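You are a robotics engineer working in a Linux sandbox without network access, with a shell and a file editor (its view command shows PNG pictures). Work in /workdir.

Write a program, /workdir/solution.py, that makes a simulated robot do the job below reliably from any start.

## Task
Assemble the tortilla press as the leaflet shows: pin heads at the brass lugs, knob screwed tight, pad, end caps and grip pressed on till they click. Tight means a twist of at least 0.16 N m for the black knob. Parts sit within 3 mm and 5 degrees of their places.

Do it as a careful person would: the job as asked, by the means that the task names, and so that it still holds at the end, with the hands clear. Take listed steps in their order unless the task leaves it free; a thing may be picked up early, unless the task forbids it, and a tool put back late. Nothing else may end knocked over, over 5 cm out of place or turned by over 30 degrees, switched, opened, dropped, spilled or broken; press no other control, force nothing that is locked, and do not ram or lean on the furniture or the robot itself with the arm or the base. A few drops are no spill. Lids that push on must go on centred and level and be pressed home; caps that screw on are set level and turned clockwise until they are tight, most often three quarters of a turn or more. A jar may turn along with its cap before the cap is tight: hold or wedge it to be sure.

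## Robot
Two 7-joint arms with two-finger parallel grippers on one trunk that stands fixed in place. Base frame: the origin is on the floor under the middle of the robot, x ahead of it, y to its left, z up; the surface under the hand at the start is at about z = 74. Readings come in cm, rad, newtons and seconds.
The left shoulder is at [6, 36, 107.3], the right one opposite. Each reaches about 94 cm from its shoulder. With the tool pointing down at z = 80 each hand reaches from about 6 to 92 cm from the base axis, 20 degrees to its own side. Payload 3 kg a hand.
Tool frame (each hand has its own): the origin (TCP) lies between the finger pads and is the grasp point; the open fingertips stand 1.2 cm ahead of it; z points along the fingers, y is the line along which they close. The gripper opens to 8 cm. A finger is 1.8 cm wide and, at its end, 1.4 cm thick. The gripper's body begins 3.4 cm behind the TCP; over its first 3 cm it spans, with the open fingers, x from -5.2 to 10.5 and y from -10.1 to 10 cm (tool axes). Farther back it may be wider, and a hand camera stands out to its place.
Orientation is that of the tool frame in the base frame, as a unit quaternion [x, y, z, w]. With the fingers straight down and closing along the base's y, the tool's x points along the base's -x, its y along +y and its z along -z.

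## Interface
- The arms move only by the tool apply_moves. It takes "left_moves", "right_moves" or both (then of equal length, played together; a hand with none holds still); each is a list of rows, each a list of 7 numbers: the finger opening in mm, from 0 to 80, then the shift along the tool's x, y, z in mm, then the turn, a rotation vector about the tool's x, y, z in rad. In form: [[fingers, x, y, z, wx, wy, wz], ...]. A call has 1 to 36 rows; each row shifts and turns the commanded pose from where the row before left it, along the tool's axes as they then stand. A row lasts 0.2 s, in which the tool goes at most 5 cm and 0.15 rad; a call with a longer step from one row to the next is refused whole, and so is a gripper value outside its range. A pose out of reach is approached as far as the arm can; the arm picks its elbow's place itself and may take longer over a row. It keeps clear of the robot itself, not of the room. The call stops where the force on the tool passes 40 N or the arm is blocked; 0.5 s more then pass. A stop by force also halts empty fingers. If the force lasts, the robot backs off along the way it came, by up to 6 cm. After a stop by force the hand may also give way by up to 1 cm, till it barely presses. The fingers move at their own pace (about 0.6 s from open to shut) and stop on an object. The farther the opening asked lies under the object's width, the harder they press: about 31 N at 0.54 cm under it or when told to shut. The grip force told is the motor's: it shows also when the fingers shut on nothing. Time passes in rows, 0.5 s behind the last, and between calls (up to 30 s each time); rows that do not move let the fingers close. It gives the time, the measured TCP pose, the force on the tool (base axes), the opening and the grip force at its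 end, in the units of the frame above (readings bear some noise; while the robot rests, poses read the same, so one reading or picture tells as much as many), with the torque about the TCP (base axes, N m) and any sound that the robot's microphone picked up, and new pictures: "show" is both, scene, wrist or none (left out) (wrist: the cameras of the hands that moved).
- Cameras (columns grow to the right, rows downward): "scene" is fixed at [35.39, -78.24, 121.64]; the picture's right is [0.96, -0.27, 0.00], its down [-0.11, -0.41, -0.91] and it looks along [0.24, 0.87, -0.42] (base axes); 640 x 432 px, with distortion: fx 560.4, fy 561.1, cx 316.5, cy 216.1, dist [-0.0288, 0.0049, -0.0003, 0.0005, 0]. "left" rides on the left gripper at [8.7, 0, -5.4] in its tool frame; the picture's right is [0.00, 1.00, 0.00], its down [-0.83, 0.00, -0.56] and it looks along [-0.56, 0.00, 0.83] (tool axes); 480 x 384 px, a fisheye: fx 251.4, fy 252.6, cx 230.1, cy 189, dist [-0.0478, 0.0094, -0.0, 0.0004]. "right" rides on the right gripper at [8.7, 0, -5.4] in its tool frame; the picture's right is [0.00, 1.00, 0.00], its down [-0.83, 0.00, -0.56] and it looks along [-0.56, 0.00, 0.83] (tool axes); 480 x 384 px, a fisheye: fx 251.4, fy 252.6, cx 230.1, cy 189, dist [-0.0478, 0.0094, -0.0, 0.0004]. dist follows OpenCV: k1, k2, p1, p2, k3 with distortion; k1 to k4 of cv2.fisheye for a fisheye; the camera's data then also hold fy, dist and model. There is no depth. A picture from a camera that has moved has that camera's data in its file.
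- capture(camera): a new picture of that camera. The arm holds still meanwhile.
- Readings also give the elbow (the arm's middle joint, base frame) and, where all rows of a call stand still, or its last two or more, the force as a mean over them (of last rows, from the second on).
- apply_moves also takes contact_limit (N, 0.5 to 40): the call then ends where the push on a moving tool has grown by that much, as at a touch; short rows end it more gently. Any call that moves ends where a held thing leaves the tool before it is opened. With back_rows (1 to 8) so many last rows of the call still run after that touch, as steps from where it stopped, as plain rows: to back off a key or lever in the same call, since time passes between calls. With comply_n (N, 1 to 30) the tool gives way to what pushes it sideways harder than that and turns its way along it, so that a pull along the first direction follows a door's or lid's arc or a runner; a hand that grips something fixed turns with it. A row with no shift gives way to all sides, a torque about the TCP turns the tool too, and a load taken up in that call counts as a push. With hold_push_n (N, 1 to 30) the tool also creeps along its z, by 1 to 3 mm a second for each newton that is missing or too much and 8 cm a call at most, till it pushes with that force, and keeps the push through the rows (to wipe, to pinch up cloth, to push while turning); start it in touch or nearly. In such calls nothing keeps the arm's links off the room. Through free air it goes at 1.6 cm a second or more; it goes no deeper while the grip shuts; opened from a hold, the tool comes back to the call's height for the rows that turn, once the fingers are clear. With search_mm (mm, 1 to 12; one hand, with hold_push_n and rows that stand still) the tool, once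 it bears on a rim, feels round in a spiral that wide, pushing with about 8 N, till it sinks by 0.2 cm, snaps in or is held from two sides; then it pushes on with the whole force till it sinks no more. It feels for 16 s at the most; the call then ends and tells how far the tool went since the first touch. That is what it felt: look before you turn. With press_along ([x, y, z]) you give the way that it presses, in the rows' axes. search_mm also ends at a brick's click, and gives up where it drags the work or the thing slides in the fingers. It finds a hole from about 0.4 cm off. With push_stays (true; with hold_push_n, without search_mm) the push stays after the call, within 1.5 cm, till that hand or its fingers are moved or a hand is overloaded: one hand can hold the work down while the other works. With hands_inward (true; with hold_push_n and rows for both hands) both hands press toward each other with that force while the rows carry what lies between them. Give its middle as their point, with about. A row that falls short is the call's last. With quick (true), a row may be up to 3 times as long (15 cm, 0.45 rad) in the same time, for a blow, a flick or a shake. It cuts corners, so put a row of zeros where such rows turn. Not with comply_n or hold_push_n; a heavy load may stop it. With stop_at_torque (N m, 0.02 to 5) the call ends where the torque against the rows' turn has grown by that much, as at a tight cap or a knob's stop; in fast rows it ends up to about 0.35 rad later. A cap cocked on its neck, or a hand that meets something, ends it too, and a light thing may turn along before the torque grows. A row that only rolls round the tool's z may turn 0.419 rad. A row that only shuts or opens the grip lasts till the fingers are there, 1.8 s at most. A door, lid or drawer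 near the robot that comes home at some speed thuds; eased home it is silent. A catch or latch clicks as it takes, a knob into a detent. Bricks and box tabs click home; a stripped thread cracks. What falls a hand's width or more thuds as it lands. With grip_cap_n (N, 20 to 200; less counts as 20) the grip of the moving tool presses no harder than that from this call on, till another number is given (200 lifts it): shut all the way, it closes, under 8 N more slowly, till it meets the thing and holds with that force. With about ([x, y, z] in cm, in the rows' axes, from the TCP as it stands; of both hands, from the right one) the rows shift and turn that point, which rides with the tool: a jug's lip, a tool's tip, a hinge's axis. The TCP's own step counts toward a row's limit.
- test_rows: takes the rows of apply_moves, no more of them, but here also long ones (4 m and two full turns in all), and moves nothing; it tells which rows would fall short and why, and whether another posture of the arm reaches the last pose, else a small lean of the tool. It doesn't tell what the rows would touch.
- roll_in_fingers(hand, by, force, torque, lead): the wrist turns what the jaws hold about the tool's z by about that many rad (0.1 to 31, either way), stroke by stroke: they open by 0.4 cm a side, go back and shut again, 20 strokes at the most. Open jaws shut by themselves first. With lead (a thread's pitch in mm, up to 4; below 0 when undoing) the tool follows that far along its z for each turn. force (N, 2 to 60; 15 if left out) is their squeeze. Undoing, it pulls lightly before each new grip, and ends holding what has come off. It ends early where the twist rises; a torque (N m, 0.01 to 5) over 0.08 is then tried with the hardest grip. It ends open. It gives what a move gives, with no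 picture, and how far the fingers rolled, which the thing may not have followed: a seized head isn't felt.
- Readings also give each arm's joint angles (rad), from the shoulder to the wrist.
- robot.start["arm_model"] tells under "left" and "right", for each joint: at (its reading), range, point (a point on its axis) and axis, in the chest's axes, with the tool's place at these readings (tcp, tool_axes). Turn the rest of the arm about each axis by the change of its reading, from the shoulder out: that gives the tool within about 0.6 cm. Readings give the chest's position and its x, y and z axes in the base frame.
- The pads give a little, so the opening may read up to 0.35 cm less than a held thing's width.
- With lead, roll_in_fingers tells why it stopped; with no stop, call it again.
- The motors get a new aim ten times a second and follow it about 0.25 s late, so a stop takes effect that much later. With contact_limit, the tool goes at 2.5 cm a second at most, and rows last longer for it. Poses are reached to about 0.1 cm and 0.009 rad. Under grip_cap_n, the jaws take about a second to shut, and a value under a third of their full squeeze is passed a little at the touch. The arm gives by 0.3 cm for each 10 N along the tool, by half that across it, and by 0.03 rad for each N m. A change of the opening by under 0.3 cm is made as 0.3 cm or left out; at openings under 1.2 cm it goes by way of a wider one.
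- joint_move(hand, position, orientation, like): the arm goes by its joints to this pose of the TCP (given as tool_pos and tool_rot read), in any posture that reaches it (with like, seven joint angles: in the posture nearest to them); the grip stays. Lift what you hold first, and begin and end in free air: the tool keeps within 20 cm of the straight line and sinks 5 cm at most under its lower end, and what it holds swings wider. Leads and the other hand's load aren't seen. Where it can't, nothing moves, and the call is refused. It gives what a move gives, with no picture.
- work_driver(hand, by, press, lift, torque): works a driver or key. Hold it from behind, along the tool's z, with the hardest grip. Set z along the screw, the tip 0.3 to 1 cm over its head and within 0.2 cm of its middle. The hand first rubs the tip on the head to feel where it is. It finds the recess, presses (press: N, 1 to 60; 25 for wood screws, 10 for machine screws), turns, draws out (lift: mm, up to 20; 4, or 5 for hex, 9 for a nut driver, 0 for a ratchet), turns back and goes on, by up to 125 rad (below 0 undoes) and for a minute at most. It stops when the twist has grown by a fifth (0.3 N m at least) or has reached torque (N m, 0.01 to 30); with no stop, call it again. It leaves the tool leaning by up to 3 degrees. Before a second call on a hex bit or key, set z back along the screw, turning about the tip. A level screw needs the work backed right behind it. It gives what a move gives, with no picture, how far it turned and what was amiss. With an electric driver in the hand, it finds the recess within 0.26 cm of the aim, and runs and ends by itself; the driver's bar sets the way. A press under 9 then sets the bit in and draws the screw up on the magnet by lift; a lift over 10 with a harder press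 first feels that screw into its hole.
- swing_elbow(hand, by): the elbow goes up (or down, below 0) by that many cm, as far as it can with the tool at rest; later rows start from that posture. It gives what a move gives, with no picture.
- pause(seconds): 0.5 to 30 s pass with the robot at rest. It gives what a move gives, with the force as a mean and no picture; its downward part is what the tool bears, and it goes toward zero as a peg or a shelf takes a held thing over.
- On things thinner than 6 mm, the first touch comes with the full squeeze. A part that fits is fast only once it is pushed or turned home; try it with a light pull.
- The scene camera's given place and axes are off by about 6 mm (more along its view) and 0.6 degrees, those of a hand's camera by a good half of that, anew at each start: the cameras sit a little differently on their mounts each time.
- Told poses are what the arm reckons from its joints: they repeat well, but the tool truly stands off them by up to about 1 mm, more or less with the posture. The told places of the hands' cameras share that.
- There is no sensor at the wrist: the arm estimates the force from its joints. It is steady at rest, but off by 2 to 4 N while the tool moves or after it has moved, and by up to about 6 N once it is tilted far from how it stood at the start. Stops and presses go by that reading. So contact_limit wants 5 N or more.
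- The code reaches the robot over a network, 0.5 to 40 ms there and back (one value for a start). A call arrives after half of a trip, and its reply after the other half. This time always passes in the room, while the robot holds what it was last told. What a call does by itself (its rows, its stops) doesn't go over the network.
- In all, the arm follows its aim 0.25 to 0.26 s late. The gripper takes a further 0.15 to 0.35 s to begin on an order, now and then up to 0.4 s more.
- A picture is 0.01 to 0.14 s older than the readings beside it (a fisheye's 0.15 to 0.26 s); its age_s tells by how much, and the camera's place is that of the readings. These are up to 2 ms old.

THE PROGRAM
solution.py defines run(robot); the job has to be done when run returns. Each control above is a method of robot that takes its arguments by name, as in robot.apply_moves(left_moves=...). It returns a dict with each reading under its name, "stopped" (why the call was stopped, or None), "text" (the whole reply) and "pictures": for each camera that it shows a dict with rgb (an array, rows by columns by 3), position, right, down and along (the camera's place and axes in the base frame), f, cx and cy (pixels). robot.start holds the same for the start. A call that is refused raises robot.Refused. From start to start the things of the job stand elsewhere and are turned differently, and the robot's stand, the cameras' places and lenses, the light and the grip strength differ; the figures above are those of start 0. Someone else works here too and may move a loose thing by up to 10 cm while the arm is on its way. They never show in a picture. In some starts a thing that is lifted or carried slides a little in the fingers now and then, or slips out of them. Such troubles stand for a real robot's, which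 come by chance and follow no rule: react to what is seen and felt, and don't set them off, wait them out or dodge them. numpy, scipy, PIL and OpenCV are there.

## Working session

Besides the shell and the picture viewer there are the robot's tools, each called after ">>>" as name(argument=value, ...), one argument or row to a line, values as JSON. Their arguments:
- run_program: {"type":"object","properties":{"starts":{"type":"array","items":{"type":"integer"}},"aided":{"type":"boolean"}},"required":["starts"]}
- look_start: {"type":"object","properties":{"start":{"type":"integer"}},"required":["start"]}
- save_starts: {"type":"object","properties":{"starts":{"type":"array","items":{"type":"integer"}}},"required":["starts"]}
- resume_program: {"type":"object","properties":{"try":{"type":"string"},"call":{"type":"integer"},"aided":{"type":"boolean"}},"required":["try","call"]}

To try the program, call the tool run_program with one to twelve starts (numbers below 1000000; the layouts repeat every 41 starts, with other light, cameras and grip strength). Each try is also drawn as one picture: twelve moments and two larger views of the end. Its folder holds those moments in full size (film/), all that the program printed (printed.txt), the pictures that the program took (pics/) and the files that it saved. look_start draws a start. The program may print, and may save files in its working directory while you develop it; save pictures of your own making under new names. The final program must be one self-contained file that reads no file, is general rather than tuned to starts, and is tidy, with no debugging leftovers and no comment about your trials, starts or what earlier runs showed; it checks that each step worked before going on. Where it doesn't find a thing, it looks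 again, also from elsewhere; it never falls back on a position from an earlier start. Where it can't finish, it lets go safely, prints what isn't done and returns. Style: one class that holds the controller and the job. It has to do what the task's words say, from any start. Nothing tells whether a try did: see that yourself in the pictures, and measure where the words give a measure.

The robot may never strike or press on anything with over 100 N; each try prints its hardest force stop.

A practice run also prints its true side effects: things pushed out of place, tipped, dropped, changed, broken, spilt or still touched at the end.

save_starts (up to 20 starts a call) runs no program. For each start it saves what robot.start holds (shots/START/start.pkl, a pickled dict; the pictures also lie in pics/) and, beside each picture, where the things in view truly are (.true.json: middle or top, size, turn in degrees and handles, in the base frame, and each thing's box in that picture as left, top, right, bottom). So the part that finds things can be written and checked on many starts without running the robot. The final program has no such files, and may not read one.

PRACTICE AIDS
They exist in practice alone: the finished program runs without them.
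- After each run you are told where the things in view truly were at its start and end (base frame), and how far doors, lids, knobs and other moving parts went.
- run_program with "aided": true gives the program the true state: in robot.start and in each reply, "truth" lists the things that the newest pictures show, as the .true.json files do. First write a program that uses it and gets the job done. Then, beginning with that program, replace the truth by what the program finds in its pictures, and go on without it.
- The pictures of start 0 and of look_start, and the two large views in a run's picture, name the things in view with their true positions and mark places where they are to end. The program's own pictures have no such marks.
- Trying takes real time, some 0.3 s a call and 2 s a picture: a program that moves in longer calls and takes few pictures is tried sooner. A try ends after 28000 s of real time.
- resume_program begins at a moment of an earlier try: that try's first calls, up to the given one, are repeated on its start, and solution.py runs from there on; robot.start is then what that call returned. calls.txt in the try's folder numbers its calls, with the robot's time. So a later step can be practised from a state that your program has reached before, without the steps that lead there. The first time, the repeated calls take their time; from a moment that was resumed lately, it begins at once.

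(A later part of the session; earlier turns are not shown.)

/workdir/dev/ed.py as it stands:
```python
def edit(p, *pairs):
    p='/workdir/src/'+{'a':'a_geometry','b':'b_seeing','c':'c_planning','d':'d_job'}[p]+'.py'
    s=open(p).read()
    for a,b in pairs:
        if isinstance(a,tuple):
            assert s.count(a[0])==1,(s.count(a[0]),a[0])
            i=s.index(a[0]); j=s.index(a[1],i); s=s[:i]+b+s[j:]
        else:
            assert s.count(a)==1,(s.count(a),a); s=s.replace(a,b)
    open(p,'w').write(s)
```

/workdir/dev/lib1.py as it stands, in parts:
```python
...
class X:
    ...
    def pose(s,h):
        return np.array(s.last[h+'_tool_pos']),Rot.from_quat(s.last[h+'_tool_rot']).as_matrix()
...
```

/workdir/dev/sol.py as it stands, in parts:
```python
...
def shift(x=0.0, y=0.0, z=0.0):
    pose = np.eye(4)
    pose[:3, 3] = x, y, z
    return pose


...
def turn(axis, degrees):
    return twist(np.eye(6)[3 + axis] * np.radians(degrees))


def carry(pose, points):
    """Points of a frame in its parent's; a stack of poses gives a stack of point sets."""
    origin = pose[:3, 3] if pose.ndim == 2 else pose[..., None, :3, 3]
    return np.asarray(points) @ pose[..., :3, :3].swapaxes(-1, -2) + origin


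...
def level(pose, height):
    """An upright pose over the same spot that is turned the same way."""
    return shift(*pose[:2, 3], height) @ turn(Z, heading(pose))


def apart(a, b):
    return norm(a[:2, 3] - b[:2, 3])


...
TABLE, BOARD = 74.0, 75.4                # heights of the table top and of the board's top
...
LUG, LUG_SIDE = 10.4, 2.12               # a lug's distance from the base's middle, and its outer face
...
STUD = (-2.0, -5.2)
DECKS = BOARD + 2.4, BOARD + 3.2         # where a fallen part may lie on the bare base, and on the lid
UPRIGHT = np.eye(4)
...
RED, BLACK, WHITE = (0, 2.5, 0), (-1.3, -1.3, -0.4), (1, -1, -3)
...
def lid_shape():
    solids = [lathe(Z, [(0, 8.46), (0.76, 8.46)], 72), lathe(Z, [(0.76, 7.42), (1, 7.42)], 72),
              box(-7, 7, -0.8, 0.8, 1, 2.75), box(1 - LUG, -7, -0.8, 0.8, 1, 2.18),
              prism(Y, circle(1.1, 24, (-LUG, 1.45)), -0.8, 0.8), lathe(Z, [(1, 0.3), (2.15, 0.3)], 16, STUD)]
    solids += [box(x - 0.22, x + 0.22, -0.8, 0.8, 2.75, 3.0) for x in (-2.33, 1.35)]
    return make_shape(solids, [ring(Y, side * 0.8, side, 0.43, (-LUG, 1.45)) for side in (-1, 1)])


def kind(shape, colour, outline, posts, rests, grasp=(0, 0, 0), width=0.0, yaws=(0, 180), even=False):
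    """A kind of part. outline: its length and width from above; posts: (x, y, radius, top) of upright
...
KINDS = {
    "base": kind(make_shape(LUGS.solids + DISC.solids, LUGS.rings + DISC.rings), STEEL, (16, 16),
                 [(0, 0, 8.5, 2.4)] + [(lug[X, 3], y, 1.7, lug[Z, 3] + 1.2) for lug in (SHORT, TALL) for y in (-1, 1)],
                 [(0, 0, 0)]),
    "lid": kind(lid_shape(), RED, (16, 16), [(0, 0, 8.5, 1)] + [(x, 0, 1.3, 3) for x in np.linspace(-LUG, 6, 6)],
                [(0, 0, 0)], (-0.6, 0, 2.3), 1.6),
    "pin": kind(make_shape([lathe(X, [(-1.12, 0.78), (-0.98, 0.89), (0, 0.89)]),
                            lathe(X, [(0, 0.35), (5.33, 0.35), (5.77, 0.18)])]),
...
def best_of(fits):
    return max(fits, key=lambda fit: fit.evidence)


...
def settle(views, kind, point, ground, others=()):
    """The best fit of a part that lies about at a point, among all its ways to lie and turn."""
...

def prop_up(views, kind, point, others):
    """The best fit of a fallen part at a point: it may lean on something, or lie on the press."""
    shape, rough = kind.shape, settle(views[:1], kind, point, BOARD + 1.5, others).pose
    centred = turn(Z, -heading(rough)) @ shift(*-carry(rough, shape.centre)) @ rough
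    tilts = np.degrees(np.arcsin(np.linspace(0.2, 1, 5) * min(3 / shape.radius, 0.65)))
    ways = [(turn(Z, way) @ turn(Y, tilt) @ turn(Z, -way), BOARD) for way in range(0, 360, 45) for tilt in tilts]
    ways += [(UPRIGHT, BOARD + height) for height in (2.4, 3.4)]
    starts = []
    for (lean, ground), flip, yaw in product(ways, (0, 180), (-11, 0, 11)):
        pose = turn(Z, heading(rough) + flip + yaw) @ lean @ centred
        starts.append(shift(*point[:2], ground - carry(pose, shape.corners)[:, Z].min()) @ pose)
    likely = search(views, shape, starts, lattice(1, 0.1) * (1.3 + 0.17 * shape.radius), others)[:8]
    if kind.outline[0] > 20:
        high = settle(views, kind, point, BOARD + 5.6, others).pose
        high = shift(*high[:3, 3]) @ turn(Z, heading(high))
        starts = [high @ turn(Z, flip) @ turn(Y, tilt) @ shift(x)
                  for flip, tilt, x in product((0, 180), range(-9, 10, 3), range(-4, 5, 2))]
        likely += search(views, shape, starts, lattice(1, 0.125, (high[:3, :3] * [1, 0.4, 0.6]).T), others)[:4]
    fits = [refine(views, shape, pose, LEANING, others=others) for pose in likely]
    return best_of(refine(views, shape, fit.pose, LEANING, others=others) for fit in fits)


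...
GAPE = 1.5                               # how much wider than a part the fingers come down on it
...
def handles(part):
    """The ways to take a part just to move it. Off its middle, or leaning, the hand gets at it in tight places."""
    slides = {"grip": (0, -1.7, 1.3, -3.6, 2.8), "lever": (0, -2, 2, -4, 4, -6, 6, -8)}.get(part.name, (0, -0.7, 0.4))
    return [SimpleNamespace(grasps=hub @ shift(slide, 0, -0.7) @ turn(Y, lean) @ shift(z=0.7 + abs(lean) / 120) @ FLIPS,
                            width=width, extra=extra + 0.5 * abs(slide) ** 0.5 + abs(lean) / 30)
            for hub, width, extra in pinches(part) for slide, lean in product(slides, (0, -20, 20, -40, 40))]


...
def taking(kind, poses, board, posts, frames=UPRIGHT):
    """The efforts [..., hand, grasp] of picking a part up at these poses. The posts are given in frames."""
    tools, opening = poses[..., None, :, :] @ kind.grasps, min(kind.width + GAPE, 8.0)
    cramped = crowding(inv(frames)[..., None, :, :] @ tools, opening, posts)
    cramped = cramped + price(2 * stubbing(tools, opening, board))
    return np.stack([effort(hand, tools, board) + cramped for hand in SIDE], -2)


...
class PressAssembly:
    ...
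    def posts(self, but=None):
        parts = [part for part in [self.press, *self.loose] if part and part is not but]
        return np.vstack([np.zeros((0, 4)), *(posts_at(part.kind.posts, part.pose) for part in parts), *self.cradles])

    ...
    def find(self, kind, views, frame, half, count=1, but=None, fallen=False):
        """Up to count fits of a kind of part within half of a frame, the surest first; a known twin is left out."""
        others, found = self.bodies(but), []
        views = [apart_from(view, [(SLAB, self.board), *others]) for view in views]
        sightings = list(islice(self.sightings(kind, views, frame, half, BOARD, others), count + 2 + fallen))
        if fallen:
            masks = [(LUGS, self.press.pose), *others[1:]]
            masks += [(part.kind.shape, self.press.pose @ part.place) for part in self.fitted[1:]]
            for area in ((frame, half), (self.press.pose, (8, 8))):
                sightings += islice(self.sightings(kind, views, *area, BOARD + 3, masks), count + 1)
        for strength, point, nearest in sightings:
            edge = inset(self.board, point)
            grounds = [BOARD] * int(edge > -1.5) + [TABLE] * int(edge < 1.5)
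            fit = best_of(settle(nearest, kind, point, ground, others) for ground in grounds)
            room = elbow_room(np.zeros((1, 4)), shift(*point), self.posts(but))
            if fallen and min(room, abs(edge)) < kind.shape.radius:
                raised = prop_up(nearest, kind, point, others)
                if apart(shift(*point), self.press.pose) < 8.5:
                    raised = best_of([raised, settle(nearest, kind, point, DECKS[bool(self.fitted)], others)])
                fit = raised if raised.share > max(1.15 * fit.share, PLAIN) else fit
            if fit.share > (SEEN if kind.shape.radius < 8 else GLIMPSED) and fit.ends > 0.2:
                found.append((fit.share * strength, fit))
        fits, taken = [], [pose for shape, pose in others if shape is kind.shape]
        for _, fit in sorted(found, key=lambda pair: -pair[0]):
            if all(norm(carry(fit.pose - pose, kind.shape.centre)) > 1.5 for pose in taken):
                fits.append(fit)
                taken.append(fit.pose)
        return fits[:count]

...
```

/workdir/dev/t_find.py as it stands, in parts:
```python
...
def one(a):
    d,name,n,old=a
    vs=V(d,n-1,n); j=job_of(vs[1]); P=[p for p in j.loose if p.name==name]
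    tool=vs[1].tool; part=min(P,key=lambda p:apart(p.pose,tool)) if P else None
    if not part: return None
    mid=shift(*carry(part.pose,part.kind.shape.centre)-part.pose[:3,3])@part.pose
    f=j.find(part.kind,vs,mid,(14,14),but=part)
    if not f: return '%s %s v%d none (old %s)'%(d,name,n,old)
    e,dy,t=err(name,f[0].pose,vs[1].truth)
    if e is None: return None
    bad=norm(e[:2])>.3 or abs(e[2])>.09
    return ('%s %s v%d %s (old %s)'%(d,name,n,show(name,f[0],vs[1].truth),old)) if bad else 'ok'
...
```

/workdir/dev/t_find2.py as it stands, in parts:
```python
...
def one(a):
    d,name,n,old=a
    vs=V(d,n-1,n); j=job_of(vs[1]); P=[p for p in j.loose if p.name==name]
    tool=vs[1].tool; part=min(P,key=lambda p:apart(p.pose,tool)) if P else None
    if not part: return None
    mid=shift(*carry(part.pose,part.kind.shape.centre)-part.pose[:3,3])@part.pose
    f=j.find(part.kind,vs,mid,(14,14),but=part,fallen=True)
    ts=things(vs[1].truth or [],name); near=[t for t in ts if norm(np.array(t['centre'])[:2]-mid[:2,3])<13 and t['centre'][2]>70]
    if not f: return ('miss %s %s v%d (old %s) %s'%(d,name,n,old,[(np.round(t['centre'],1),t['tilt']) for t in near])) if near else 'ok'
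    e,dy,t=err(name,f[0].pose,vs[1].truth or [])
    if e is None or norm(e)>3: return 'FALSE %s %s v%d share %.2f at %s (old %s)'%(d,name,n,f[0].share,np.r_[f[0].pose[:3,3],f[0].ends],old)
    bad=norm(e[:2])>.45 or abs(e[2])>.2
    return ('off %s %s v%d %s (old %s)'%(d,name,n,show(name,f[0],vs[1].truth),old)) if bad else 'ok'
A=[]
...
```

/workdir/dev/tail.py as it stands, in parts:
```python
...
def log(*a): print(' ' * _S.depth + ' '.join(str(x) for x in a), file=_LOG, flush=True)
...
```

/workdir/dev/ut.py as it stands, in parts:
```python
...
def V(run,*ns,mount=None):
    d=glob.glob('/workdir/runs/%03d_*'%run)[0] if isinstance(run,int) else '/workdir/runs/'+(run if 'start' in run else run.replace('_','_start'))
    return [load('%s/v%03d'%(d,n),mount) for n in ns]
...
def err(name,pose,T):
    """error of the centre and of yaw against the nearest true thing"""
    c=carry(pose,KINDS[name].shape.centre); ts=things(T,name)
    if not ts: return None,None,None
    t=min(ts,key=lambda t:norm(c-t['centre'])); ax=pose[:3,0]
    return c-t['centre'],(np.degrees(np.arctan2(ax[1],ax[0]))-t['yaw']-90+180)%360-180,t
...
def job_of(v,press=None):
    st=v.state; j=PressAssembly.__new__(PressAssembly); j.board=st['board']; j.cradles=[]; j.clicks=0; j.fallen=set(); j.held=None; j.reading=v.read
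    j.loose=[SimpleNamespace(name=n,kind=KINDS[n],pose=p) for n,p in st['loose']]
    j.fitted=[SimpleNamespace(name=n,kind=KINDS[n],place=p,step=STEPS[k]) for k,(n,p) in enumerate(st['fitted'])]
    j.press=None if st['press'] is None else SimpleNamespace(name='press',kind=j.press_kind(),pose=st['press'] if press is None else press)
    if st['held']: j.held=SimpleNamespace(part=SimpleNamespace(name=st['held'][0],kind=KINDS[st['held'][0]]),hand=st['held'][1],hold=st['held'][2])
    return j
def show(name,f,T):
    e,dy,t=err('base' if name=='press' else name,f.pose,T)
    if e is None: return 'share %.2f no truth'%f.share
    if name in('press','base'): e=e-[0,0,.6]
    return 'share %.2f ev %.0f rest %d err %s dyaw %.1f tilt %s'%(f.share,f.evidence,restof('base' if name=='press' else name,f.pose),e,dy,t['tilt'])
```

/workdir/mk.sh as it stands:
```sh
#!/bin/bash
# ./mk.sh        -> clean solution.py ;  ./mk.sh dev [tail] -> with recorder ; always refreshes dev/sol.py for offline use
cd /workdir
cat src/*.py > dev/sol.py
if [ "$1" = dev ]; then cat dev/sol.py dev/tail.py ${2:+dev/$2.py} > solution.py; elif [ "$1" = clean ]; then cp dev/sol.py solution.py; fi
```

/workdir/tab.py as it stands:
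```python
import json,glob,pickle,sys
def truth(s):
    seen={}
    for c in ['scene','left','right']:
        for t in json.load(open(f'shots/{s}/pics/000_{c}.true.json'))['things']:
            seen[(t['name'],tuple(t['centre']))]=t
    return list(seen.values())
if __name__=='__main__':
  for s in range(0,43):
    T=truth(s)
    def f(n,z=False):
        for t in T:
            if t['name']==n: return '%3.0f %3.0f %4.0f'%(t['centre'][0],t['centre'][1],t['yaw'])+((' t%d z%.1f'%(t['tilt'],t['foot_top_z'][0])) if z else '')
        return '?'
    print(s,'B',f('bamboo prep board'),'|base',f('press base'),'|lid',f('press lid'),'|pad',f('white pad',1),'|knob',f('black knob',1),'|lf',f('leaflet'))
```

>>> run_program(
  starts=[36,3,14,27,5],
  aided=true,
)

```text
start 36: the program ran to its end; ended at 1148 s after 572 calls; force stops 0; side effects: none; picture: runs/047_start36/film.png
truly, at the start (base frame, cm): press base middle [58.0, 1.5, 79.3], turned -99.0 degrees; press lid middle [74.3, 24.8, 76.9], turned 79.0 degrees; press lever middle [66.7, -32.0, 76.2], turned -90.0 degrees; steel pin middle [53.6, -17.8, 77.0], turned -180.0 degrees; steel pin middle [60.1, -17.7, 77.0], turned -180.0 degrees; white pad middle [50.3, 15.1, 76.3], turned -160.0 degrees; black knob middle [57.5, 31.8, 76.8], turned -20.0 degrees; wooden grip middle [73.5, -24.9, 76.7], turned -90.0 degrees; black end cap middle [69.2, -11.6, 76.2], turned 91.0 degrees; black end cap middle [75.2, -17.0, 76.2], turned 91.0 degrees; bamboo prep board middle [66.1, 3.5, 75.5], turned -90.0 degrees
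truly, at the end (base frame, cm): press base middle [60.6, 3.2, 79.3], turned -114.0 degrees; press lid middle [59.3, 3.8, 79.3], turned -114.0 degrees; press lever middle [66.7, -32.0, 76.2], turned -90.0 degrees; steel pin middle [51.1, 7.4, 79.1], turned 157.0 degrees; steel pin middle [60.1, -17.7, 77.0], turned -180.0 degrees; white pad middle [58.4, -1.3, 79.5], turned -30.0 degrees; black knob middle [57.5, 31.8, 76.8], turned -20.0 degrees; wooden grip middle [73.5, -24.9, 76.7], turned -90.0 degrees; black end cap middle [52.3, 10.1, 79.1], turned 157.0 degrees; black end cap middle [75.2, -17.0, 76.2], turned 91.0 degrees
Stopped, as the fingers met something on the way down. Not done: pad, knob, lever, pin, cap, grip.
setbacks: ['test drop', 'test drop', 'the fingers met something on the way down', 'the fingers met something on the way down', 'the fingers met something on the way down', 'the fingers met something on the way down', 'the fingers met something on the way down']

start 3: the program ran to its end; ended at 1511 s after 711 calls; force stops 0; side effects: none; picture: runs/047_start3/film.png
truly, at the start (base frame, cm): press base middle [63.3, -6.3, 79.3], turned -89.0 degrees; press lid middle [64.2, 13.8, 76.9], turned -93.0 degrees; press lever middle [62.4, -41.8, 76.2], turned -89.0 degrees; steel pin middle [49.1, -27.8, 77.0], turned -179.0 degrees; steel pin middle [55.6, -27.7, 77.0], turned -179.0 degrees; white pad middle [47.2, 1.6, 76.3], turned -39.0 degrees; black knob middle [46.9, 21.2, 76.8], turned 94.0 degrees; wooden grip middle [69.1, -34.7, 76.7], turned -89.0 degrees; black end cap middle [64.6, -21.4, 76.2], turned 90.0 degrees; black end cap middle [70.7, -26.8, 76.2], turned 90.0 degrees; bamboo prep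 board middle [61.3, -6.3, 75.5], turned -89.0 degrees
truly, at the end (base frame, cm): press base middle [59.1, -10.2, 79.3], turned -75.0 degrees; press lid middle [57.6, -10.6, 79.3], turned -75.0 degrees; press lever middle [59.1, -10.2, 82.0], turned -75.0 degrees; steel pin middle [49.0, -12.8, 79.1], turned -165.0 degrees; steel pin middle [69.2, -7.4, 81.9], turned -165.0 degrees; white pad middle [58.5, -10.4, 80.2], turned -75.0 degrees; black knob middle [58.4, -15.8, 80.0], turned 163.0 degrees; wooden grip middle [47.8, -13.2, 81.9], turned -75.0 degrees; black end cap middle [48.2, -9.9, 79.1], turned -166.0 degrees; black end cap middle [68.4, -4.5, 81.9], turned -165.0 degrees
The press is assembled.
setbacks: ['test drop', "the pin didn't go home", 'the pin has shifted in the fingers', 'test drop', 'test drop']

start 14: the program ran to its end; ended at 2572 s after 1145 calls; force stops 0; side effects: none; picture: runs/047_start14/film.png
truly, at the start (base frame, cm): press base middle [68.2, 5.5, 79.3], turned -89.0 degrees; press lid middle [73.6, 34.7, 76.9], turned -157.0 degrees; press lever middle [67.2, -30.1, 76.2], turned -89.0 degrees; steel pin middle [53.9, -16.0, 77.0], turned -179.0 degrees; steel pin middle [60.4, -15.9, 77.0], turned -179.0 degrees; white pad middle [50.0, 22.8, 76.3], turned -108.0 degrees; black knob middle [56.8, 44.6, 76.8], turned 50.0 degrees; wooden grip middle [73.8, -23.0, 76.7], turned -89.0 degrees; black end cap middle [69.4, -9.6, 76.2], turned 90.0 degrees; black end cap middle [75.4, -15.0, 76.2], turned 90.0 degrees; bamboo prep board middle [66.2, 5.4, 75.5], turned -89.0 degrees
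truly, at the end (base frame, cm): press base middle [58.1, 0.0, 79.3], turned -43.0 degrees; press lid middle [57.1, -1.1, 79.3], turned -43.0 degrees; press lever middle [67.1, -30.1, 76.2], turned -89.0 degrees; steel pin middle [50.9, -7.6, 79.1], turned -134.0 degrees; steel pin middle [60.2, -15.9, 77.0], turned -179.0 degrees; white pad middle [57.8, -0.4, 80.2], turned 137.0 degrees; black knob middle [58.1, -4.8, 80.2], turned -129.0 degrees; wooden grip middle [73.8, -23.0, 76.7], turned -89.0 degrees; black end cap middle [48.7, -5.5, 79.1], turned 46.0 degrees; black end cap middle [75.4, -15.0, 76.2], turned 90.0 degrees
Stopped, as the knob is nowhere to be seen. Not done: knob, lever, pin, cap, grip.
setbacks: ['test drop', 'test drop', 'the knob had to be searched for', 'the knob had to be searched for', 'the knob had to be searched for', 'the knob had to be searched for', 'the knob is nowhere to be seen']

start 27: the program ran to its end; ended at 977 s after 472 calls; force stops 0; side effects: none; picture: runs/047_start27/film.png
truly, at the start (base frame, cm): press base middle [62.5, -3.0, 79.3], turned -90.0 degrees; press lid middle [65.2, 29.0, 76.9], turned -167.0 degrees; press lever middle [61.0, -38.5, 76.2], turned -90.0 degrees; steel pin middle [47.9, -24.2, 77.0], turned -180.0 degrees; steel pin middle [54.4, -24.2, 77.0], turned -180.0 degrees; white pad middle [46.6, 17.8, 76.3], turned 168.0 degrees; black knob middle [46.3, 36.6, 76.8], turned 55.0 degrees; wooden grip middle [67.8, -31.5, 76.7], turned -90.0 degrees; black end cap middle [63.5, -18.1, 76.2], turned 89.0 degrees; black end cap middle [69.5, -23.6, 76.2], turned 89.0 degrees; bamboo prep board middle [60.5, -3.0, 75.5], turned -90.0 degrees
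truly, at the end (base frame, cm): press base middle [57.4, -8.1, 79.3], turned -61.0 degrees; press lid middle [56.1, -8.8, 79.3], turned -61.0 degrees; press lever middle [61.0, -38.5, 76.2], turned -90.0 degrees; steel pin middle [48.3, -13.1, 79.1], turned -151.0 degrees; steel pin middle [54.4, -24.2, 77.0], turned -180.0 degrees; white pad middle [46.6, 17.8, 76.3], turned 168.0 degrees; black knob middle [46.3, 36.6, 76.8], turned 55.0 degrees; wooden grip middle [67.7, -31.5, 76.7], turned -90.0 degrees; black end cap middle [59.1, -11.8, 79.4], turned -164.0 degrees; black end cap middle [69.5, -23.6, 76.2], turned 89.0 degrees
Stopped, as the fingers met something on the way down. Not done: cap, pad, knob, lever, pin, cap, grip.
setbacks: ['a part slipped out of the fingers', 'test drop', 'test drop', 'the fingers met something on the way down', 'the fingers met something on the way down', 'the fingers met something on the way down', 'the fingers met something on the way down', 'the fingers met something on the way down']

start 5: the program ran to its end; ended at 883 s after 463 calls; force stops 0; side effects: none; picture: runs/047_start5/film.png
truly, at the start (base frame, cm): press base middle [70.7, -2.2, 79.3], turned 111.0 degrees; press lid middle [72.7, 22.0, 76.9], turned 95.0 degrees; press lever middle [66.7, -40.1, 76.2], turned -90.0 degrees; steel pin middle [53.6, -25.9, 77.0], turned -180.0 degrees; steel pin middle [60.1, -25.8, 77.0], turned -180.0 degrees; white pad middle [46.0, 9.8, 75.1], turned -178.0 degrees; black knob middle [54.0, 20.6, 76.8], turned 54.0 degrees; wooden grip middle [73.4, -33.0, 76.7], turned -90.0 degrees; black end cap middle [69.1, -19.6, 76.2], turned 89.0 degrees; black end cap middle [75.1, -25.1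, 76.2], turned 89.0 degrees; bamboo prep board middle [66.1, -4.6, 75.5], turned -90.0 degrees
truly, at the end (base frame, cm): press base middle [59.3, -8.6, 79.3], turned 141.0 degrees; press lid middle [60.3, -7.4, 79.3], turned 141.0 degrees; press lever middle [66.6, -40.1, 76.2], turned -90.0 degrees; steel pin middle [65.9, -0.6, 79.1], turned 51.0 degrees; steel pin middle [59.8, -25.9, 77.0], turned -180.0 degrees; white pad middle [46.0, 9.8, 75.1], turned -178.0 degrees; black knob middle [54.0, 20.6, 76.8], turned 54.0 degrees; wooden grip middle [73.3, -33.0, 76.7], turned -90.0 degrees; black end cap middle [58.3, -3.0, 79.4], turned -138.0 degrees; black end cap middle [75.1, -25.1, 76.2], turned 90.0 degrees
Stopped, as the fingers met something on the way down. Not done: cap, pad, knob, lever, pin, cap, grip.
setbacks: ['test drop', 'the fingers met something on the way down', 'the fingers met something on the way down', 'the fingers met something on the way down', 'the fingers met something on the way down', 'the fingers met something on the way down']
```

```bash
cd /workdir; for s in 36 27 5; do echo == $s; grep -n -A32 "TESTDROP" runs/047_start$s/log.txt | tail -48 | grep -v " joint " | cut -c1-200; done
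```

```text
== 36
144- > locate press @192
148-  find press v036 | share 0.67 at [60.69  3.16 75.4 ] h -24 up 1.00 err [ 0.09 -0.04  0.01] dyaw 0.3 tilt 0
149- measure lid ['v035', 'v036'] share 0.69 misfit [ 0.06  0.01  0.   -0.   -0.   -0.13] err [ 0.01 -0.03  0.  ] dyaw 0.3 tilt 0
150- press ['v035', 'v036'] share 0.69 at [60.64  3.17] -23.6 err [ 0.04 -0.03  0.01] dyaw 0.4 tilt 0
151-> do_step 2 cap @203
152- > locate cap @203
155-  find cap v038 | share 0.69 at [60.54  8.4  79.4 ] h -77 up 1.00 err [ 0.04 -0.12  0.  ] dyaw -0.0 tilt 90
156- > move_aside cap @211
157-  > pick right cap @211
--
227: TESTDROP pad from [-0.43 -4.85]
228- LANDED pad [-0.33 -5.01  4.1 ] tilt 0
229- TEST forgets the place
230- > survey @310
235-  find press v058 | share 0.58 at [60.69  3.09 75.4 ] h -24 up 1.00 err [ 0.09 -0.11  0.01] dyaw 0.5 tilt 0
236-  find lever v058
237-  find grip v058 | share 0.77 at [ 73.46 -24.96  76.7 ] h 0 up 1.00 err [-0.03 -0.06 -0.  ] dyaw 0.3 tilt 90
238-  find knob v058 | share 0.70 at [57.52 31.73 75.4 ] h 20 up 1.00 err [ 0.02 -0.07 -0.02] dyaw -49.6 tilt 0
239-  find pad v058 | share 0.61 at [58.43 -1.38 78.6 ] h -120 up 1.00 err [ 0.03 -0.08 -0.  ] dyaw 179.6 tilt 0
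240-  find pin v058 | share 0.49 at [ 60.42 -20.22  76.3 ] h 84 up 1.00 err [ 0.56 -0.22 -0.93] dyaw 174.1 tilt 90
241-  find cap v058 | share 0.52 at [ 75.07 -17.06  76.2 ] h -82 up 1.00 err [-0.13 -0.07 -0.  ] dyaw 97.5 tilt 90
247-  find press v061 | share 0.64 at [60.68  3.11 75.4 ] h -24 up 1.00 err [ 0.08 -0.09  0.  ] dyaw 0.4 tilt 0
248-  find lever v061 | share 0.61 at [ 66.69 -31.91  76.2 ] h 0 up 1.00 err [-0.01  0.09 -0.  ] dyaw 0.2 tilt 90
249-  find grip v061 | share 0.77 at [ 73.4 -24.9  76.7] h 0 up 1.00 err [-0.08 -0.   -0.  ] dyaw 0.3 tilt 90
250-  find knob v061 | share 0.74 at [57.54 31.72 75.4 ] h -220 up 1.00 err [ 0.04 -0.08 -0.01] dyaw 70.3 tilt 0
251-  find pad v061 | share 0.67 at [58.43 -1.38 78.6 ] h -120 up 1.00 err [ 0.03 -0.08 -0.  ] dyaw -179.9 tilt 0
252-  find pin v061 | share 0.53 at [ 60.04 -20.07  77.  ] h -270 up 1.00 err [-0.07 -0.05  0.  ] dyaw -179.8 tilt 90
253-  find cap v061 | share 0.64 at [ 75.08 -17.    76.2 ] h -264 up 1.00 err [-0.13  0.02 -0.  ] dyaw -84.8 tilt 90
254- !! SETBACK test drop
255-> recover @343
256- > locate press @343
== 27
142-  find press v037 | share 0.51 at [57.2  -8.11 75.4 ] h 29 up 1.00 err [-0.2  -0.01  0.  ] dyaw -0.1 tilt 0
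143-  find lever v037 | share 0.58 at [ 61.06 -38.42  76.2 ] h -0 up 1.00 err [ 0.06  0.08 -0.  ] dyaw -0.2 tilt 90
144-  find grip v037 | share 0.72 at [ 67.78 -31.46  76.7 ] h -1 up 1.00 err [ 0.1   0.04 -0.  ] dyaw -0.5 tilt 90
145-  find knob v037 | share 0.67 at [46.21 36.63 75.4 ] h 20 up 1.00 err [-0.09  0.03 -0.02] dyaw -124.8 tilt 0
146-  find pad v037 | share 0.63 at [46.46 17.83 75.4 ] h 78 up 1.00 err [-0.14  0.03  0.  ] dyaw -179.5 tilt 0
147-  find pin v037 | share 0.70 at [ 57.43 -14.81  80.2 ] h -235 up 0.99 err [-0.   -0.03  0.2 ] dyaw 139.3 tilt 76 | share 0.52 at [ 54.42 -26.57  77.  ] h -270 up 1.00 err [ 0.02 -0.05 -0.  ] dyaw 
148-  find cap v037 | share 0.56 at [ 63.51 -18.09  76.2 ] h -81 up 1.00 err [ 0.01 -0.    0.  ] dyaw 99.8 tilt 90 | share 0.56 at [ 69.54 -23.53  76.2 ] h -263 up 1.00 err [ 0.03  0.08 -0.  ] dyaw -8
149- !! SETBACK test drop
150-> recover @211
151- > locate press @211
--
204: TESTDROP cap from [-0.27 -4.23]
205- LANDED cap [-0.25 -4.1   4.  ] tilt 90
206- LANDED cap [  3.15 -19.45   0.8 ] tilt 90
207- !! SETBACK test drop
208-> recover @276
209- > locate press @276
212-  find press v053 | share 0.62 at [57.37 -8.04 75.4 ] h 29 up 1.00 err [-0.03  0.06  0.  ] dyaw -0.2 tilt 0
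213- measure lid ['v052', 'v053'] share 0.65 misfit [ 0.01  0.02 -0.    0.    0.   -0.03] err [-0.06  0.03 -0.  ] dyaw -0.2 tilt 0
214- press ['v052', 'v053'] share 0.57 at [57.37 -8.06] 28.8 err [-0.03  0.04  0.01] dyaw -0.2 tilt 0
215-> do_step 2 cap @284
216- > locate cap @284
219-  find cap v055 | share 0.60 at [ 59.13 -11.75  79.4 ] h -246 up 1.00 err [0.03 0.06 0.  ] dyaw -172.1 tilt 90
220- > move_aside cap @292
221-  > pick right cap @292
223-   track cap ['v056'] share 0.58 err [ 0.02  0.04 -0.  ] dyaw -173.3 tilt 90
224-   .298 r apply {'contact_limit': 9} at [ 59.33 -11.97  81.22] F [-0.7, 0.9, 0.4] op 3.24 stopped in row 8 (right hand): the force on the tool changed by as much as was asked; the commanded pose n
225-   !! SETBACK the fingers met something on the way down
226-fingers r 3.6 3.65
227-.300 r apply {'contact_limit': 7} at [ 59.26 -12.    84.67] F [-0.9, 0.9, -0.8] op 3.65
228-> recover @300
229- > locate press @300
232-  find press v058 | share 0.62 at [57.4  -8.04 75.4 ] h 29 up 1.00 err [0.   0.06 0.  ] dyaw -0.3 tilt 0
233- measure lid ['v057', 'v058'] share 0.66 misfit [ 0.06  0.02 -0.    0.    0.   -0.11] err [-0.03  0.03 -0.  ] dyaw -0.4 tilt 0
234- press ['v057', 'v058'] share 0.58 at [57.36 -8.08] 28.7 err [-0.04  0.02  0.  ] dyaw -0.3 tilt 0
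235-> do_step 2 cap @308
236- > locate cap @308
== 5
163: TESTDROP cap from [-4.16 -4.22]
164- LANDED cap [-3.6  -4.33  4.  ] tilt 90
165- LANDED cap [ 3.12 22.61  0.8 ] tilt 90
166- TEST forgets the place
167- > survey @228
173-  find press v043 | share 0.52 at [59.29 -8.66 75.4 ] h -129 up 1.00 err [-0.01 -0.06  0.  ] dyaw -0.1 tilt 0
174-  find lever v043 | share 0.58 at [ 66.72 -40.13  76.2 ] h 0 up 1.00 err [ 0.12 -0.03 -0.  ] dyaw 0.1 tilt 90
175-  find grip v043 | share 0.75 at [ 73.48 -33.11  76.7 ] h -0 up 1.00 err [ 0.2  -0.11 -0.  ] dyaw -0.3 tilt 90
176-  find knob v043 | share 0.70 at [54.02 20.56 75.4 ] h 80 up 1.00 err [ 0.02 -0.04 -0.02] dyaw -63.9 tilt 0
177-  find pad v043 | share 0.60 at [46.83 10.13 75.15] h -69 up -0.00 err [-0.01  0.01  0.05] dyaw 18.7 tilt 90
178-  find pin v043 | share 0.51 at [ 60.03 -28.29  77.  ] h 89 up 1.00 err [ 0.25 -0.07 -0.  ] dyaw 179.5 tilt 90
179-  find cap v043 | share 0.54 at [ 75.15 -25.16  76.2 ] h -262 up 1.00 err [ 0.04 -0.05  0.  ] dyaw -81.8 tilt 90 | share 0.53 at [58.27 -3.12 79.4 ] h -44 up 1.00 err [-0.02 -0.14 -0.  ] dyaw 4.4 
180- !! SETBACK test drop
181-> recover @246
182- > locate press @246
185-  find press v045 | share 0.62 at [59.37 -8.56 75.4 ] h -129 up 1.00 err [0.07 0.04 0.  ] dyaw 0.3 tilt 0
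186- measure lid ['v044', 'v045'] share 0.64 misfit [ 0.03  0.04 -0.   -0.    0.    0.16] err [ 0.02  0.03 -0.  ] dyaw 0.4 tilt 0
187- press ['v044', 'v045'] share 0.65 at [59.36 -8.51] -128.8 err [0.06 0.09 0.  ] dyaw 0.2 tilt 0
188-> do_step 2 cap @254
189- > locate cap @254
192-  find cap v047 | share 0.66 at [58.31 -3.05 79.4 ] h -227 up 1.00 err [ 0.   -0.04  0.  ] dyaw -178.7 tilt 90
193- > move_aside cap @262
194-  > pick left cap @262
```

```bash
cd /workdir && for s in 36 27 5; do echo == $s; grep -B4 -A1 "SETBACK the fingers met" runs/047_start$s/log.txt | grep -v " joint " | cut -c1-130 | head -16; done; echo; sed -n 156,175p runs/047_start36/log.txt | cut -c1-130; echo == 14; grep -A75 "TESTDROP knob" runs/047_start14/log.txt | grep -v " joint \|find [lgpc]" | cut -c1-150
```

```text
== 36
  track pad ['v066'] share 0.82 err [ 0.03 -0.04 -0.  ] dyaw 0.3 tilt 0
  .374 l apply {'contact_limit': 9} at [58.49 -1.37 81.25] F [-0.7, -1.0, -0.3] op 3.74 stopped in row 8 (left hand): the force on
  !! SETBACK the fingers met something on the way down
fingers l 4.1 4.14
--
  track pad ['v071'] share 0.82 err [ 0.   -0.04 -0.  ] dyaw 0.3 tilt 0
  .404 l apply {'contact_limit': 9} at [58.4  -1.33 81.26] F [-1.6, -1.0, -0.7] op 3.78 stopped in row 8 (left hand): the force on
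  !! SETBACK the fingers met something on the way down
fingers l 4.2 4.18
--
  track pad ['v088'] share 0.84 err [-0.   -0.05 -0.  ] dyaw 0.5 tilt 0
  .506 l apply {'contact_limit': 9} at [58.45 -1.34 81.29] F [-1.0, -1.4, -0.5] op 3.74 stopped in row 8 (left hand): the force on
  !! SETBACK the fingers met something on the way down
fingers l 4.1 4.14
--
  track pad ['v093'] share 0.84 err [ 0.01 -0.05 -0.  ] dyaw 0.2 tilt 0
== 27
  > pick right cap @292
   track cap ['v056'] share 0.58 err [ 0.02  0.04 -0.  ] dyaw -173.3 tilt 90
   .298 r apply {'contact_limit': 9} at [ 59.33 -11.97  81.22] F [-0.7, 0.9, 0.4] op 3.24 stopped in row 8 (right hand): the force
   !! SETBACK the fingers met something on the way down
fingers r 3.6 3.65
--
  > pick right cap @316
   track cap ['v061'] share 0.61 err [ 0.03  0.02 -0.  ] dyaw -173.1 tilt 90
   .322 r apply {'contact_limit': 9} at [ 59.29 -11.96  81.23] F [-0.9, 0.6, 0.5] op 3.26 stopped in row 8 (right hand): the force
   !! SETBACK the fingers met something on the way down
fingers r 3.7 3.65
--
  > pick right cap @412
   track cap ['v078'] share 0.60 err [ 0.03  0.02 -0.  ] dyaw -173.6 tilt 90
   .418 r apply {'contact_limit': 9} at [ 59.35 -12.    81.24] F [-0.9, 0.4, 1.2] op 3.24 stopped in row 7 (right hand): the force
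   !! SETBACK the fingers met something on the way down
== 5
   track cap ['v048'] share 0.67 err [ 0.03 -0.1   0.  ] dyaw 179.9 tilt 90
   .271 l apply {'contact_limit': 9} at [58.49 -3.26 81.26] F [0.0, 0.8, 1.2] op 3.26 stopped in row 7 (left hand): the force on t
   !! SETBACK the fingers met something on the way down
fingers l 3.7 3.67
--
   track cap ['v053'] share 0.68 err [-0.  -0.1  0. ] dyaw -179.7 tilt 90
   .301 l apply {'contact_limit': 9} at [58.48 -3.29 81.25] F [-0.9, 0.3, 0.4] op 3.26 stopped in row 8 (left hand): the force on 
   !! SETBACK the fingers met something on the way down
fingers l 3.7 3.67
--
   track cap ['v070'] share 0.72 err [-0.   -0.08  0.  ] dyaw 180.0 tilt 90
   .397 l apply {'contact_limit': 9} at [58.45 -3.3  81.25] F [0.8, -0.5, 1.6] op 3.23 stopped in row 8 (left hand): the force on 
   !! SETBACK the fingers met something on the way down
fingers l 3.6 3.64
--
   track cap ['v075'] share 0.68 err [ 0.   -0.09  0.  ] dyaw -179.6 tilt 90

 > move_aside cap @211
  > pick right cap @211
   .213 l joint t 420 elbow [ -8.  24. 134.] q3 0.41 at [ 36.03  39.04 102.99] F [0.6, -0.9, -2.2] op 7.99
   .216 r joint t 425 elbow [ 27. -20. 126.] q3 0.02 at [60.79  8.48 88.47] F [-0.5, 1.3, 0.6] op 3.28
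   track cap ['v039'] share 0.68 err [-0.08 -0.03  0.  ] dyaw -0.4 tilt 90
   .220 r apply {'contact_limit': 9} at [60.66  8.53 80.09] F [0.4, -0.1, -0.3] op 3.28
   fingers r 0.0 1.76
  > put_down @222
   .224 r joint t 436 elbow [ 28. -27. 130.] q3 -0.01 at [ 66.43 -10.53  88.45] F [0.1, 0.7, 2.2] op 1.76
   hold v040 share 0.70 [  0.25   0.16   0.03  -0.45   0.52 -90.02] err [-0.07 -0.02  0.03] dyaw -0.9 tilt 90
   .227 r apply {'contact_limit': 6} at [ 66.47 -10.48  76.93] F [-2.3, 0.7, 1.7] op 1.76 stopped in row 17 (right hand): the forc
   fingers r 2.7 2.66
   .229 r apply {'contact_limit': 7} at [ 66.4  -10.48  80.38] F [0.2, 0.5, 1.7] op 2.66
 > locate cap @229
  .231 r joint t 450 elbow [ 27. -26. 130.] q3 -0.09 at [ 66.23 -10.56  88.52] F [-0.4, -0.3, 2.0] op 7.96
  .235 r joint t 458 elbow [ 28. -27. 130.] q3 0.02 at [ 66.26 -10.59  88.49] F [0.0, 0.5, 1.7] op 7.96
  find cap v042 | share 0.77 at [ 66.28 -10.6   76.2 ] h -60 up 1.00 err [-0.02 -0.01 -0.  ] dyaw -0.8 tilt 90
 > pick right cap @237
  track cap ['v043'] share 0.74 err [ 0.01 -0.01 -0.  ] dyaw -0.5 tilt 90
  .241 r apply {'contact_limit': 9} at [ 66.3  -10.45  76.85] F [-2.2, 1.4, 1.6] op 3.24
== 14
 TESTDROP knob from [-2.33 -3.98]
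 LANDED knob [-3.46 -3.21  4.8 ] tilt 61
 TEST forgets the place
 > survey @384
  find knob v071
  find knob v074
  find knob v077
  find knob v080 | share 0.36 at [59.63  7.32 76.97] h 79 up -0.00 err [ 2.89 11.87 -3.23] dyaw 118.3 tilt 61
 !! SETBACK test drop
> recover @453
 > locate press @453
 measure lid ['v081', 'v082'] share 0.67 misfit [-0.02 -0.07  0.    0.    0.   -0.15] err [ 0.11 -0.04  0.  ] dyaw -0.6 tilt 0
 press ['v081', 'v082'] share 0.64 at [58.22  0.02] 46.5 err [0.12 0.02 0.01] dyaw -0.5 tilt 0
> do_step 4 knob @464
 > locate knob @464
  find knob v084 | share 0.50 at [57.61 -6.06 80.41] h 167 up -0.01 err [-0.17  0.08  0.2 ] dyaw -154.3 tilt 61
  find knob v086
  > survey @483
   find knob v089
```

```bash
cd /workdir && ./py - <<'E'
from ed import edit
edit('a',('''    "lid": kind(lid_shape(), RED, (16, 16), [(0, 0, 8.5, 1)] + [(x, 0, 1.3, 3) for x in np.linspace(-LUG, 6, 6)],
                [(0, 0, 0)], (-0.6, 0, 2.3), 1.6),''','''    "lid": kind(lid_shape(), RED, (16, 16),
                [(0, 0, 8.5, 1), (*STUD, 0.4, 2.2)] + [(x, 0, 1.3, 3) for x in np.linspace(-LUG, 6, 6)],
                [(0, 0, 0)], (-0.6, 0, 2.3), 1.6),'''))
edit('b',('''def prop_up(views, kind, point, others):
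    """The best fit of a fallen part at a point: it may lean on something, or lie on the press."""
    shape, rough = kind.shape, settle(views[:1], kind, point, BOARD + 1.5, others).pose
''','''def prop_up(views, kind, point, ground, others):
    """The best fit of a fallen part at a point: it may lean on something, or lie on the press."""
    shape, rough = kind.shape, settle(views[:1], kind, point, max(ground, BOARD + 1.5), others).pose
'''),
("turn(Z, -way), BOARD) for way","turn(Z, -way), ground) for way"),
("    ways += [(UPRIGHT, BOARD + height) for height in (2.4, 3.4)]\n","    ways += [(UPRIGHT, deck) for deck in DECKS]\n"),
("for (lean, ground), flip, yaw in","for (lean, lowest), flip, yaw in"),
("shift(*point[:2], ground - carry(pose, shape.corners)","shift(*point[:2], lowest - carry(pose, shape.corners)"))
edit('d',('''                raised = prop_up(nearest, kind, point, others)
                if apart(shift(*point), self.press.pose) < 8.5:
                    raised = best_of([raised, settle(nearest, kind, point, DECKS[bool(self.fitted)], others)])
''','''                grounds = [BOARD] + [DECKS[bool(self.fitted)]] * int(apart(shift(*point), self.press.pose) < 8.5)
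                raised = best_of(prop_up(nearest, kind, point, ground, others) for ground in grounds)
'''))
E
./mk.sh lib; grep -n "TESTDROP\|find \(cap\|pad\|knob\|pin\) v" runs/047_start3/log.txt | cut -c1-140 | head -40; cat > dev/t_lidcap.py <<'E'
from ut import *
from multiprocessing import Pool
C=[('046_start36','cap',(56,57)),('046_start36','cap',(149,150)),('043_start849','knob',(61,62)),('043_start849','knob',(63,64)),('047_start14','knob',(81,82)),('047_start14','knob',(83,84)),('047_start14','knob',(85,86)),
   ('047_start27','cap',(54,55)),('047_start5','cap',(46,47)),('047_start36','pad',(64,65)),('047_start36','cap',(37,38)),('047_start27','pin',(40,41))]
def one(c):
    run,name,ns=c
    vs=V(run,*ns); j=job_of(vs[-1]); j.loose=[p for p in j.loose if p.name!=name]
    t=time.time()
    r=j.find(KINDS[name],vs,level(vs[1].tool,BOARD),(14,14),fallen=True)
    s='%s %s %s %.0fs '%(run,name,ns,time.time()-t)
    for f in r:
        part=SimpleNamespace(name=name,kind=KINDS[name],pose=f.pose); posts=j.posts()
        w=min(handles(part),key=lambda w:w.extra+taking(w,part.pose,j.board,posts).min()); e=taking(w,part.pose,j.board,posts)
        T=inv(j.press.pose)@part.pose@w.grasps[e.min(0).argmin()]; o=(w.width+GAPE)/2+.7
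        s+=show(name,f,vs[0].truth)+' up %.2f handle %.2f fingers %s'%(f.pose[2,2],w.extra+e.min(),carry(T,[(0,o,1.2),(0,-o,1.2)]).ravel())
    return s
with Pool(2) as p: print('\n'.join(p.map(one,C)))
E
./py dev/t_lidcap.py
```

```text
10: find knob v005 | share 0.68 at [46.95 21.3  75.4 ] h 80 up 1.00 err [ 0.05  0.1  -0.01] dyaw -104.0 tilt 0
11: find pad v005 | share 0.62 at [47.25  1.78 75.4 ] h 52 up 1.00 err [0.05 0.18 0.  ] dyaw 1.3 tilt 0
12: find pin v005 | share 0.56 at [ 49.15 -30.2   77.  ] h -269 up 1.00 err [ 0.02 -0.07  0.  ] dyaw 179.7 tilt 90 | share 0.50 at [ 55.63 -
13: find cap v005 | share 0.62 at [ 64.46 -21.49  76.2 ] h -82 up 1.00 err [-0.14 -0.11  0.  ] dyaw 97.8 tilt 90 | share 0.58 at [ 70.48 -26
76:  find pin v021 | share 0.59 at [ 49.12 -30.12  77.  ] h -269 up 1.00 err [-0.01  0.01  0.  ] dyaw 179.7 tilt 90
83: TESTDROP pin from [ 2.37 -5.  ]
96:  find knob v026 | share 0.69 at [46.86 21.27 75.4 ] h -140 up 1.00 err [-0.04  0.07 -0.01] dyaw 36.0 tilt 0
97:  find pad v026 | share 0.63 at [47.18  1.74 75.4 ] h 52 up 1.00 err [-0.02  0.14  0.  ] dyaw 1.2 tilt 0
98:  find pin v026 | share 0.51 at [ 55.8  -30.13  77.  ] h -270 up 1.00 err [ 0.19 -0.11 -0.  ] dyaw 179.3 tilt 90 | share 0.50 at [ 62.45 
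99:  find cap v026 | share 0.57 at [ 64.64 -21.42  76.2 ] h -82 up 1.00 err [ 0.04 -0.03  0.  ] dyaw 98.0 tilt 90 | share 0.55 at [ 70.67 -2
112:  find pin v030 | share 0.49 at [ 62.29 -14.56  80.2 ] h -245 up 1.00 err [ 0.19 -0.16 -0.4 ] dyaw 131.4 tilt 69
214:  find pin v042 | share 0.53 at [ 73.03 -18.86  76.3 ] h 42 up 1.00 err [-0.05 -0.01 -0.03] dyaw -164.9 tilt 95
256:  find cap v050 | share 0.72 at [ 64.59 -21.41  76.2 ] h -87 up 1.00 err [-0.01 -0.03  0.  ] dyaw 92.8 tilt 90
263: TESTDROP cap from [ 0.2  -4.77]
276:  find cap v056 | share 0.76 at [ 60.27 -14.91  79.45] h -182 up 1.00 err [-0.04 -0.01  0.05] dyaw -89.2 tilt 90
323:  find pad v067 | share 0.78 at [47.18  1.7  75.4 ] h 51 up 1.00 err [-0.02  0.1   0.  ] dyaw -0.1 tilt 0
357:  find knob v074 | share 0.72 at [46.84 21.27 75.4 ] h 38 up 1.00 err [-0.06  0.07 -0.01] dyaw -145.6 tilt 0
451:  find pin v094 | share 0.59 at [ 55.64 -30.03  77.  ] h -269 up 1.00 err [ 0.01 -0.01  0.  ] dyaw 179.6 tilt 90
489:  find cap v102 | share 0.73 at [ 70.68 -26.79  76.2 ] h -87 up 1.00 err [-0.02 -0.01  0.  ] dyaw 93.0 tilt 90
496: TESTDROP cap from [1.24 5.02]
511:  find cap v108 | share 0.70 at [58.   -4.95 79.4 ] h -118 up 1.00 err [-0.   -0.06  0.  ] dyaw -1.1 tilt 90
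527:  find cap v112 | share 0.70 at [57.33  3.61 76.2 ] h -140 up 1.00 err [-0.09 -0.    0.  ] dyaw -0.6 tilt 90
046_start36 cap (56, 57) 13s share 0.69 ev 71 rest 1 err [-0.01  0.11 -0.08] dyaw -172.2 tilt 0 up -0.05 handle 2.49 fingers [-6.09 -2.48  4.21 -1.77 -3.83  4.21]
046_start36 cap (149, 150) 14s share 0.58 ev 37 rest 1 err [ 0.01 -0.07 -0.04] dyaw -77.1 tilt 0 up -0.02 handle 15.18 fingers [-8.12 -3.32  3.45 -3.57 -2.03  3.45]
043_start849 knob (61, 62) 14s share 0.65 ev 106 rest 0 err [0.09 0.06 0.05] dyaw 174.3 tilt 0 up 1.00 handle 0.58 fingers [-4.74 -5.72  4.13  1.18 -6.9   4.13]
043_start849 knob (63, 64) 12s share 0.68 ev 165 rest 0 err [ 0.07 -0.03  0.01] dyaw 104.2 tilt 0 up 1.00 handle 0.22 fingers [-5.05 -5.25  4.09  0.95 -4.74  4.09]
047_start14 knob (81, 82) 12s 
047_start14 knob (83, 84) 16s share 0.52 ev 24 rest 1 err [0.01 0.1  0.03] dyaw -139.5 tilt 61 up 0.12 handle 1.26 fingers [-1.2  -5.12  5.76 -5.44 -0.87  5.76]
047_start14 knob (85, 86) 13s share 0.63 ev 162 rest 1 err [0.04 0.02 0.03] dyaw -60.7 tilt 61 up 0.50 handle 1.43 fingers [-1.18 -1.37  6.02 -6.17 -4.71  6.02]
047_start27 cap (54, 55) 15s share 0.62 ev 107 rest 0 err [ 0.02  0.07 -0.01] dyaw -173.4 tilt 90 up 1.00 handle 2.01 fingers [ 2.14 -3.87  4.06 -2.52 -3.36  4.06]
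047_start5 cap (46, 47) 13s share 0.70 ev 125 rest 0 err [-0.02 -0.01  0.06] dyaw -179.7 tilt 90 up 1.00 handle 1.85 fingers [-3.45 -6.7   3.76 -2.72 -2.04  3.76]
047_start36 pad (64, 65) 16s share 0.85 ev 191 rest 0 err [-0.07  0.02 -0.07] dyaw 0.0 tilt 0 up 1.00 handle 2.54 fingers [-3.06 -3.29  4.19  2.09 -7.09  4.19]
047_start36 cap (37, 38) 17s share 0.71 ev 121 rest 0 err [ 0.04 -0.1   0.03] dyaw 0.7 tilt 90 up 1.00 handle 0.94 fingers [-3.42  6.77  3.54 -0.56  3.03  3.54]
047_start27 pin (40, 41) 19s share 0.57 ev 119 rest 0 err [-0.06  0.01  0.18] dyaw 143.9 tilt 76 up 0.96 handle 0.89 fingers [-5.18 -6.88  3.57 -0.66 -6.03  3.64]
```

```bash
cd /workdir && cat > dev/t_fallen.py <<'E'
# regression of find(fallen=True) on the first close look after each fall
from ut import *
import re
from multiprocessing import Pool
def one(a):
    d,name,n,old=a
    try: vs=V(d,n-1,n)
    except Exception as e: return None
    j=job_of(vs[1]); P=[p for p in j.loose if p.name==name]
    if not P: return None
    part=min(P,key=lambda p:apart(p.pose,vs[1].tool))
    mid=shift(*carry(part.pose,part.kind.shape.centre)-part.pose[:3,3])@part.pose
    f=j.find(part.kind,vs,mid,(14,14),but=part,fallen=True)
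    if not f: return 'ok' if old is None else '%s %s v%d none (old %s)'%(d,name,n,old)
    e,dy,t=err(name,f[0].pose,vs[1].truth)
    if e is None: return '%s %s v%d FALSE? %.2f (old %s)'%(d,name,n,f[0].share,old)
    return ('%s %s v%d %s (old %s)'%(d,name,n,show(name,f[0],vs[1].truth),old)) if norm(e)>.35 else 'ok'
A=[]
for d in sorted(glob.glob('/workdir/runs/04[1-6]*')+glob.glob('/workdir/runs/03[678]*')):
    if not os.path.exists(d+'/log.txt'): continue
    L=open(d+'/log.txt').read().split('\n'); armed=False
    for i,l in enumerate(L):
        if 'SETBACK a part slipped' in l or 'TESTDROP' in l: armed=True
        m=re.match(r'\s*find (lid|pin|cap|pad|knob|lever|grip) v(\d+)(?: \| (share .*))?',l)
        if m and armed and any('> locate '+m.group(1) in x for x in L[max(0,i-4):i]):
            A.append((d.split('/')[-1],m.group(1),int(m.group(2)),m.group(3) and m.group(3)[:100])); armed=False
print(len(A)); A=A[::2][:50]
with Pool(2) as p: R=p.map(one,A)
print(sum(r=='ok' for r in R),'ok of',len(R)); print('\n'.join(r for r in R if r and r!='ok'))
E
time ./py dev/t_fallen.py
```

```text
65
32 ok of 33
036_start18 pad v78 none (old share 0.47 at [48.95  6.76 77.38] h -88 up 0.05 no truth)
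real	6m36.615s
user	12m52.934s
sys	0m1.777s
```

```bash
cd /workdir && ./mk.sh clean && rm -rf src_048 && cp -r src src_048 && cp solution.py solution_048_clean.py && awk 'length>120' solution.py | wc -l; grep -n "print(\|open(\|pickle\|truth\|TODO" solution.py; python3 -m pyflakes solution.py 2>&1 | head; python3 -c "import ast;t=ast.parse(open('solution.py').read());print([n.name for n in t.body if isinstance(n,ast.ClassDef)])"; wc -l solution.py
```

```text
0
1613:            print("The press is assembled.")
1615:            print(f"Stopped, as {setback}. Not done: {', '.join(step.name for step in STEPS[done:])}.")
1620:                print(f"The hands aren't clear yet, as {setback}.")
python3.13: No module named pyflakes
['PressAssembly']
1624 solution.py
```

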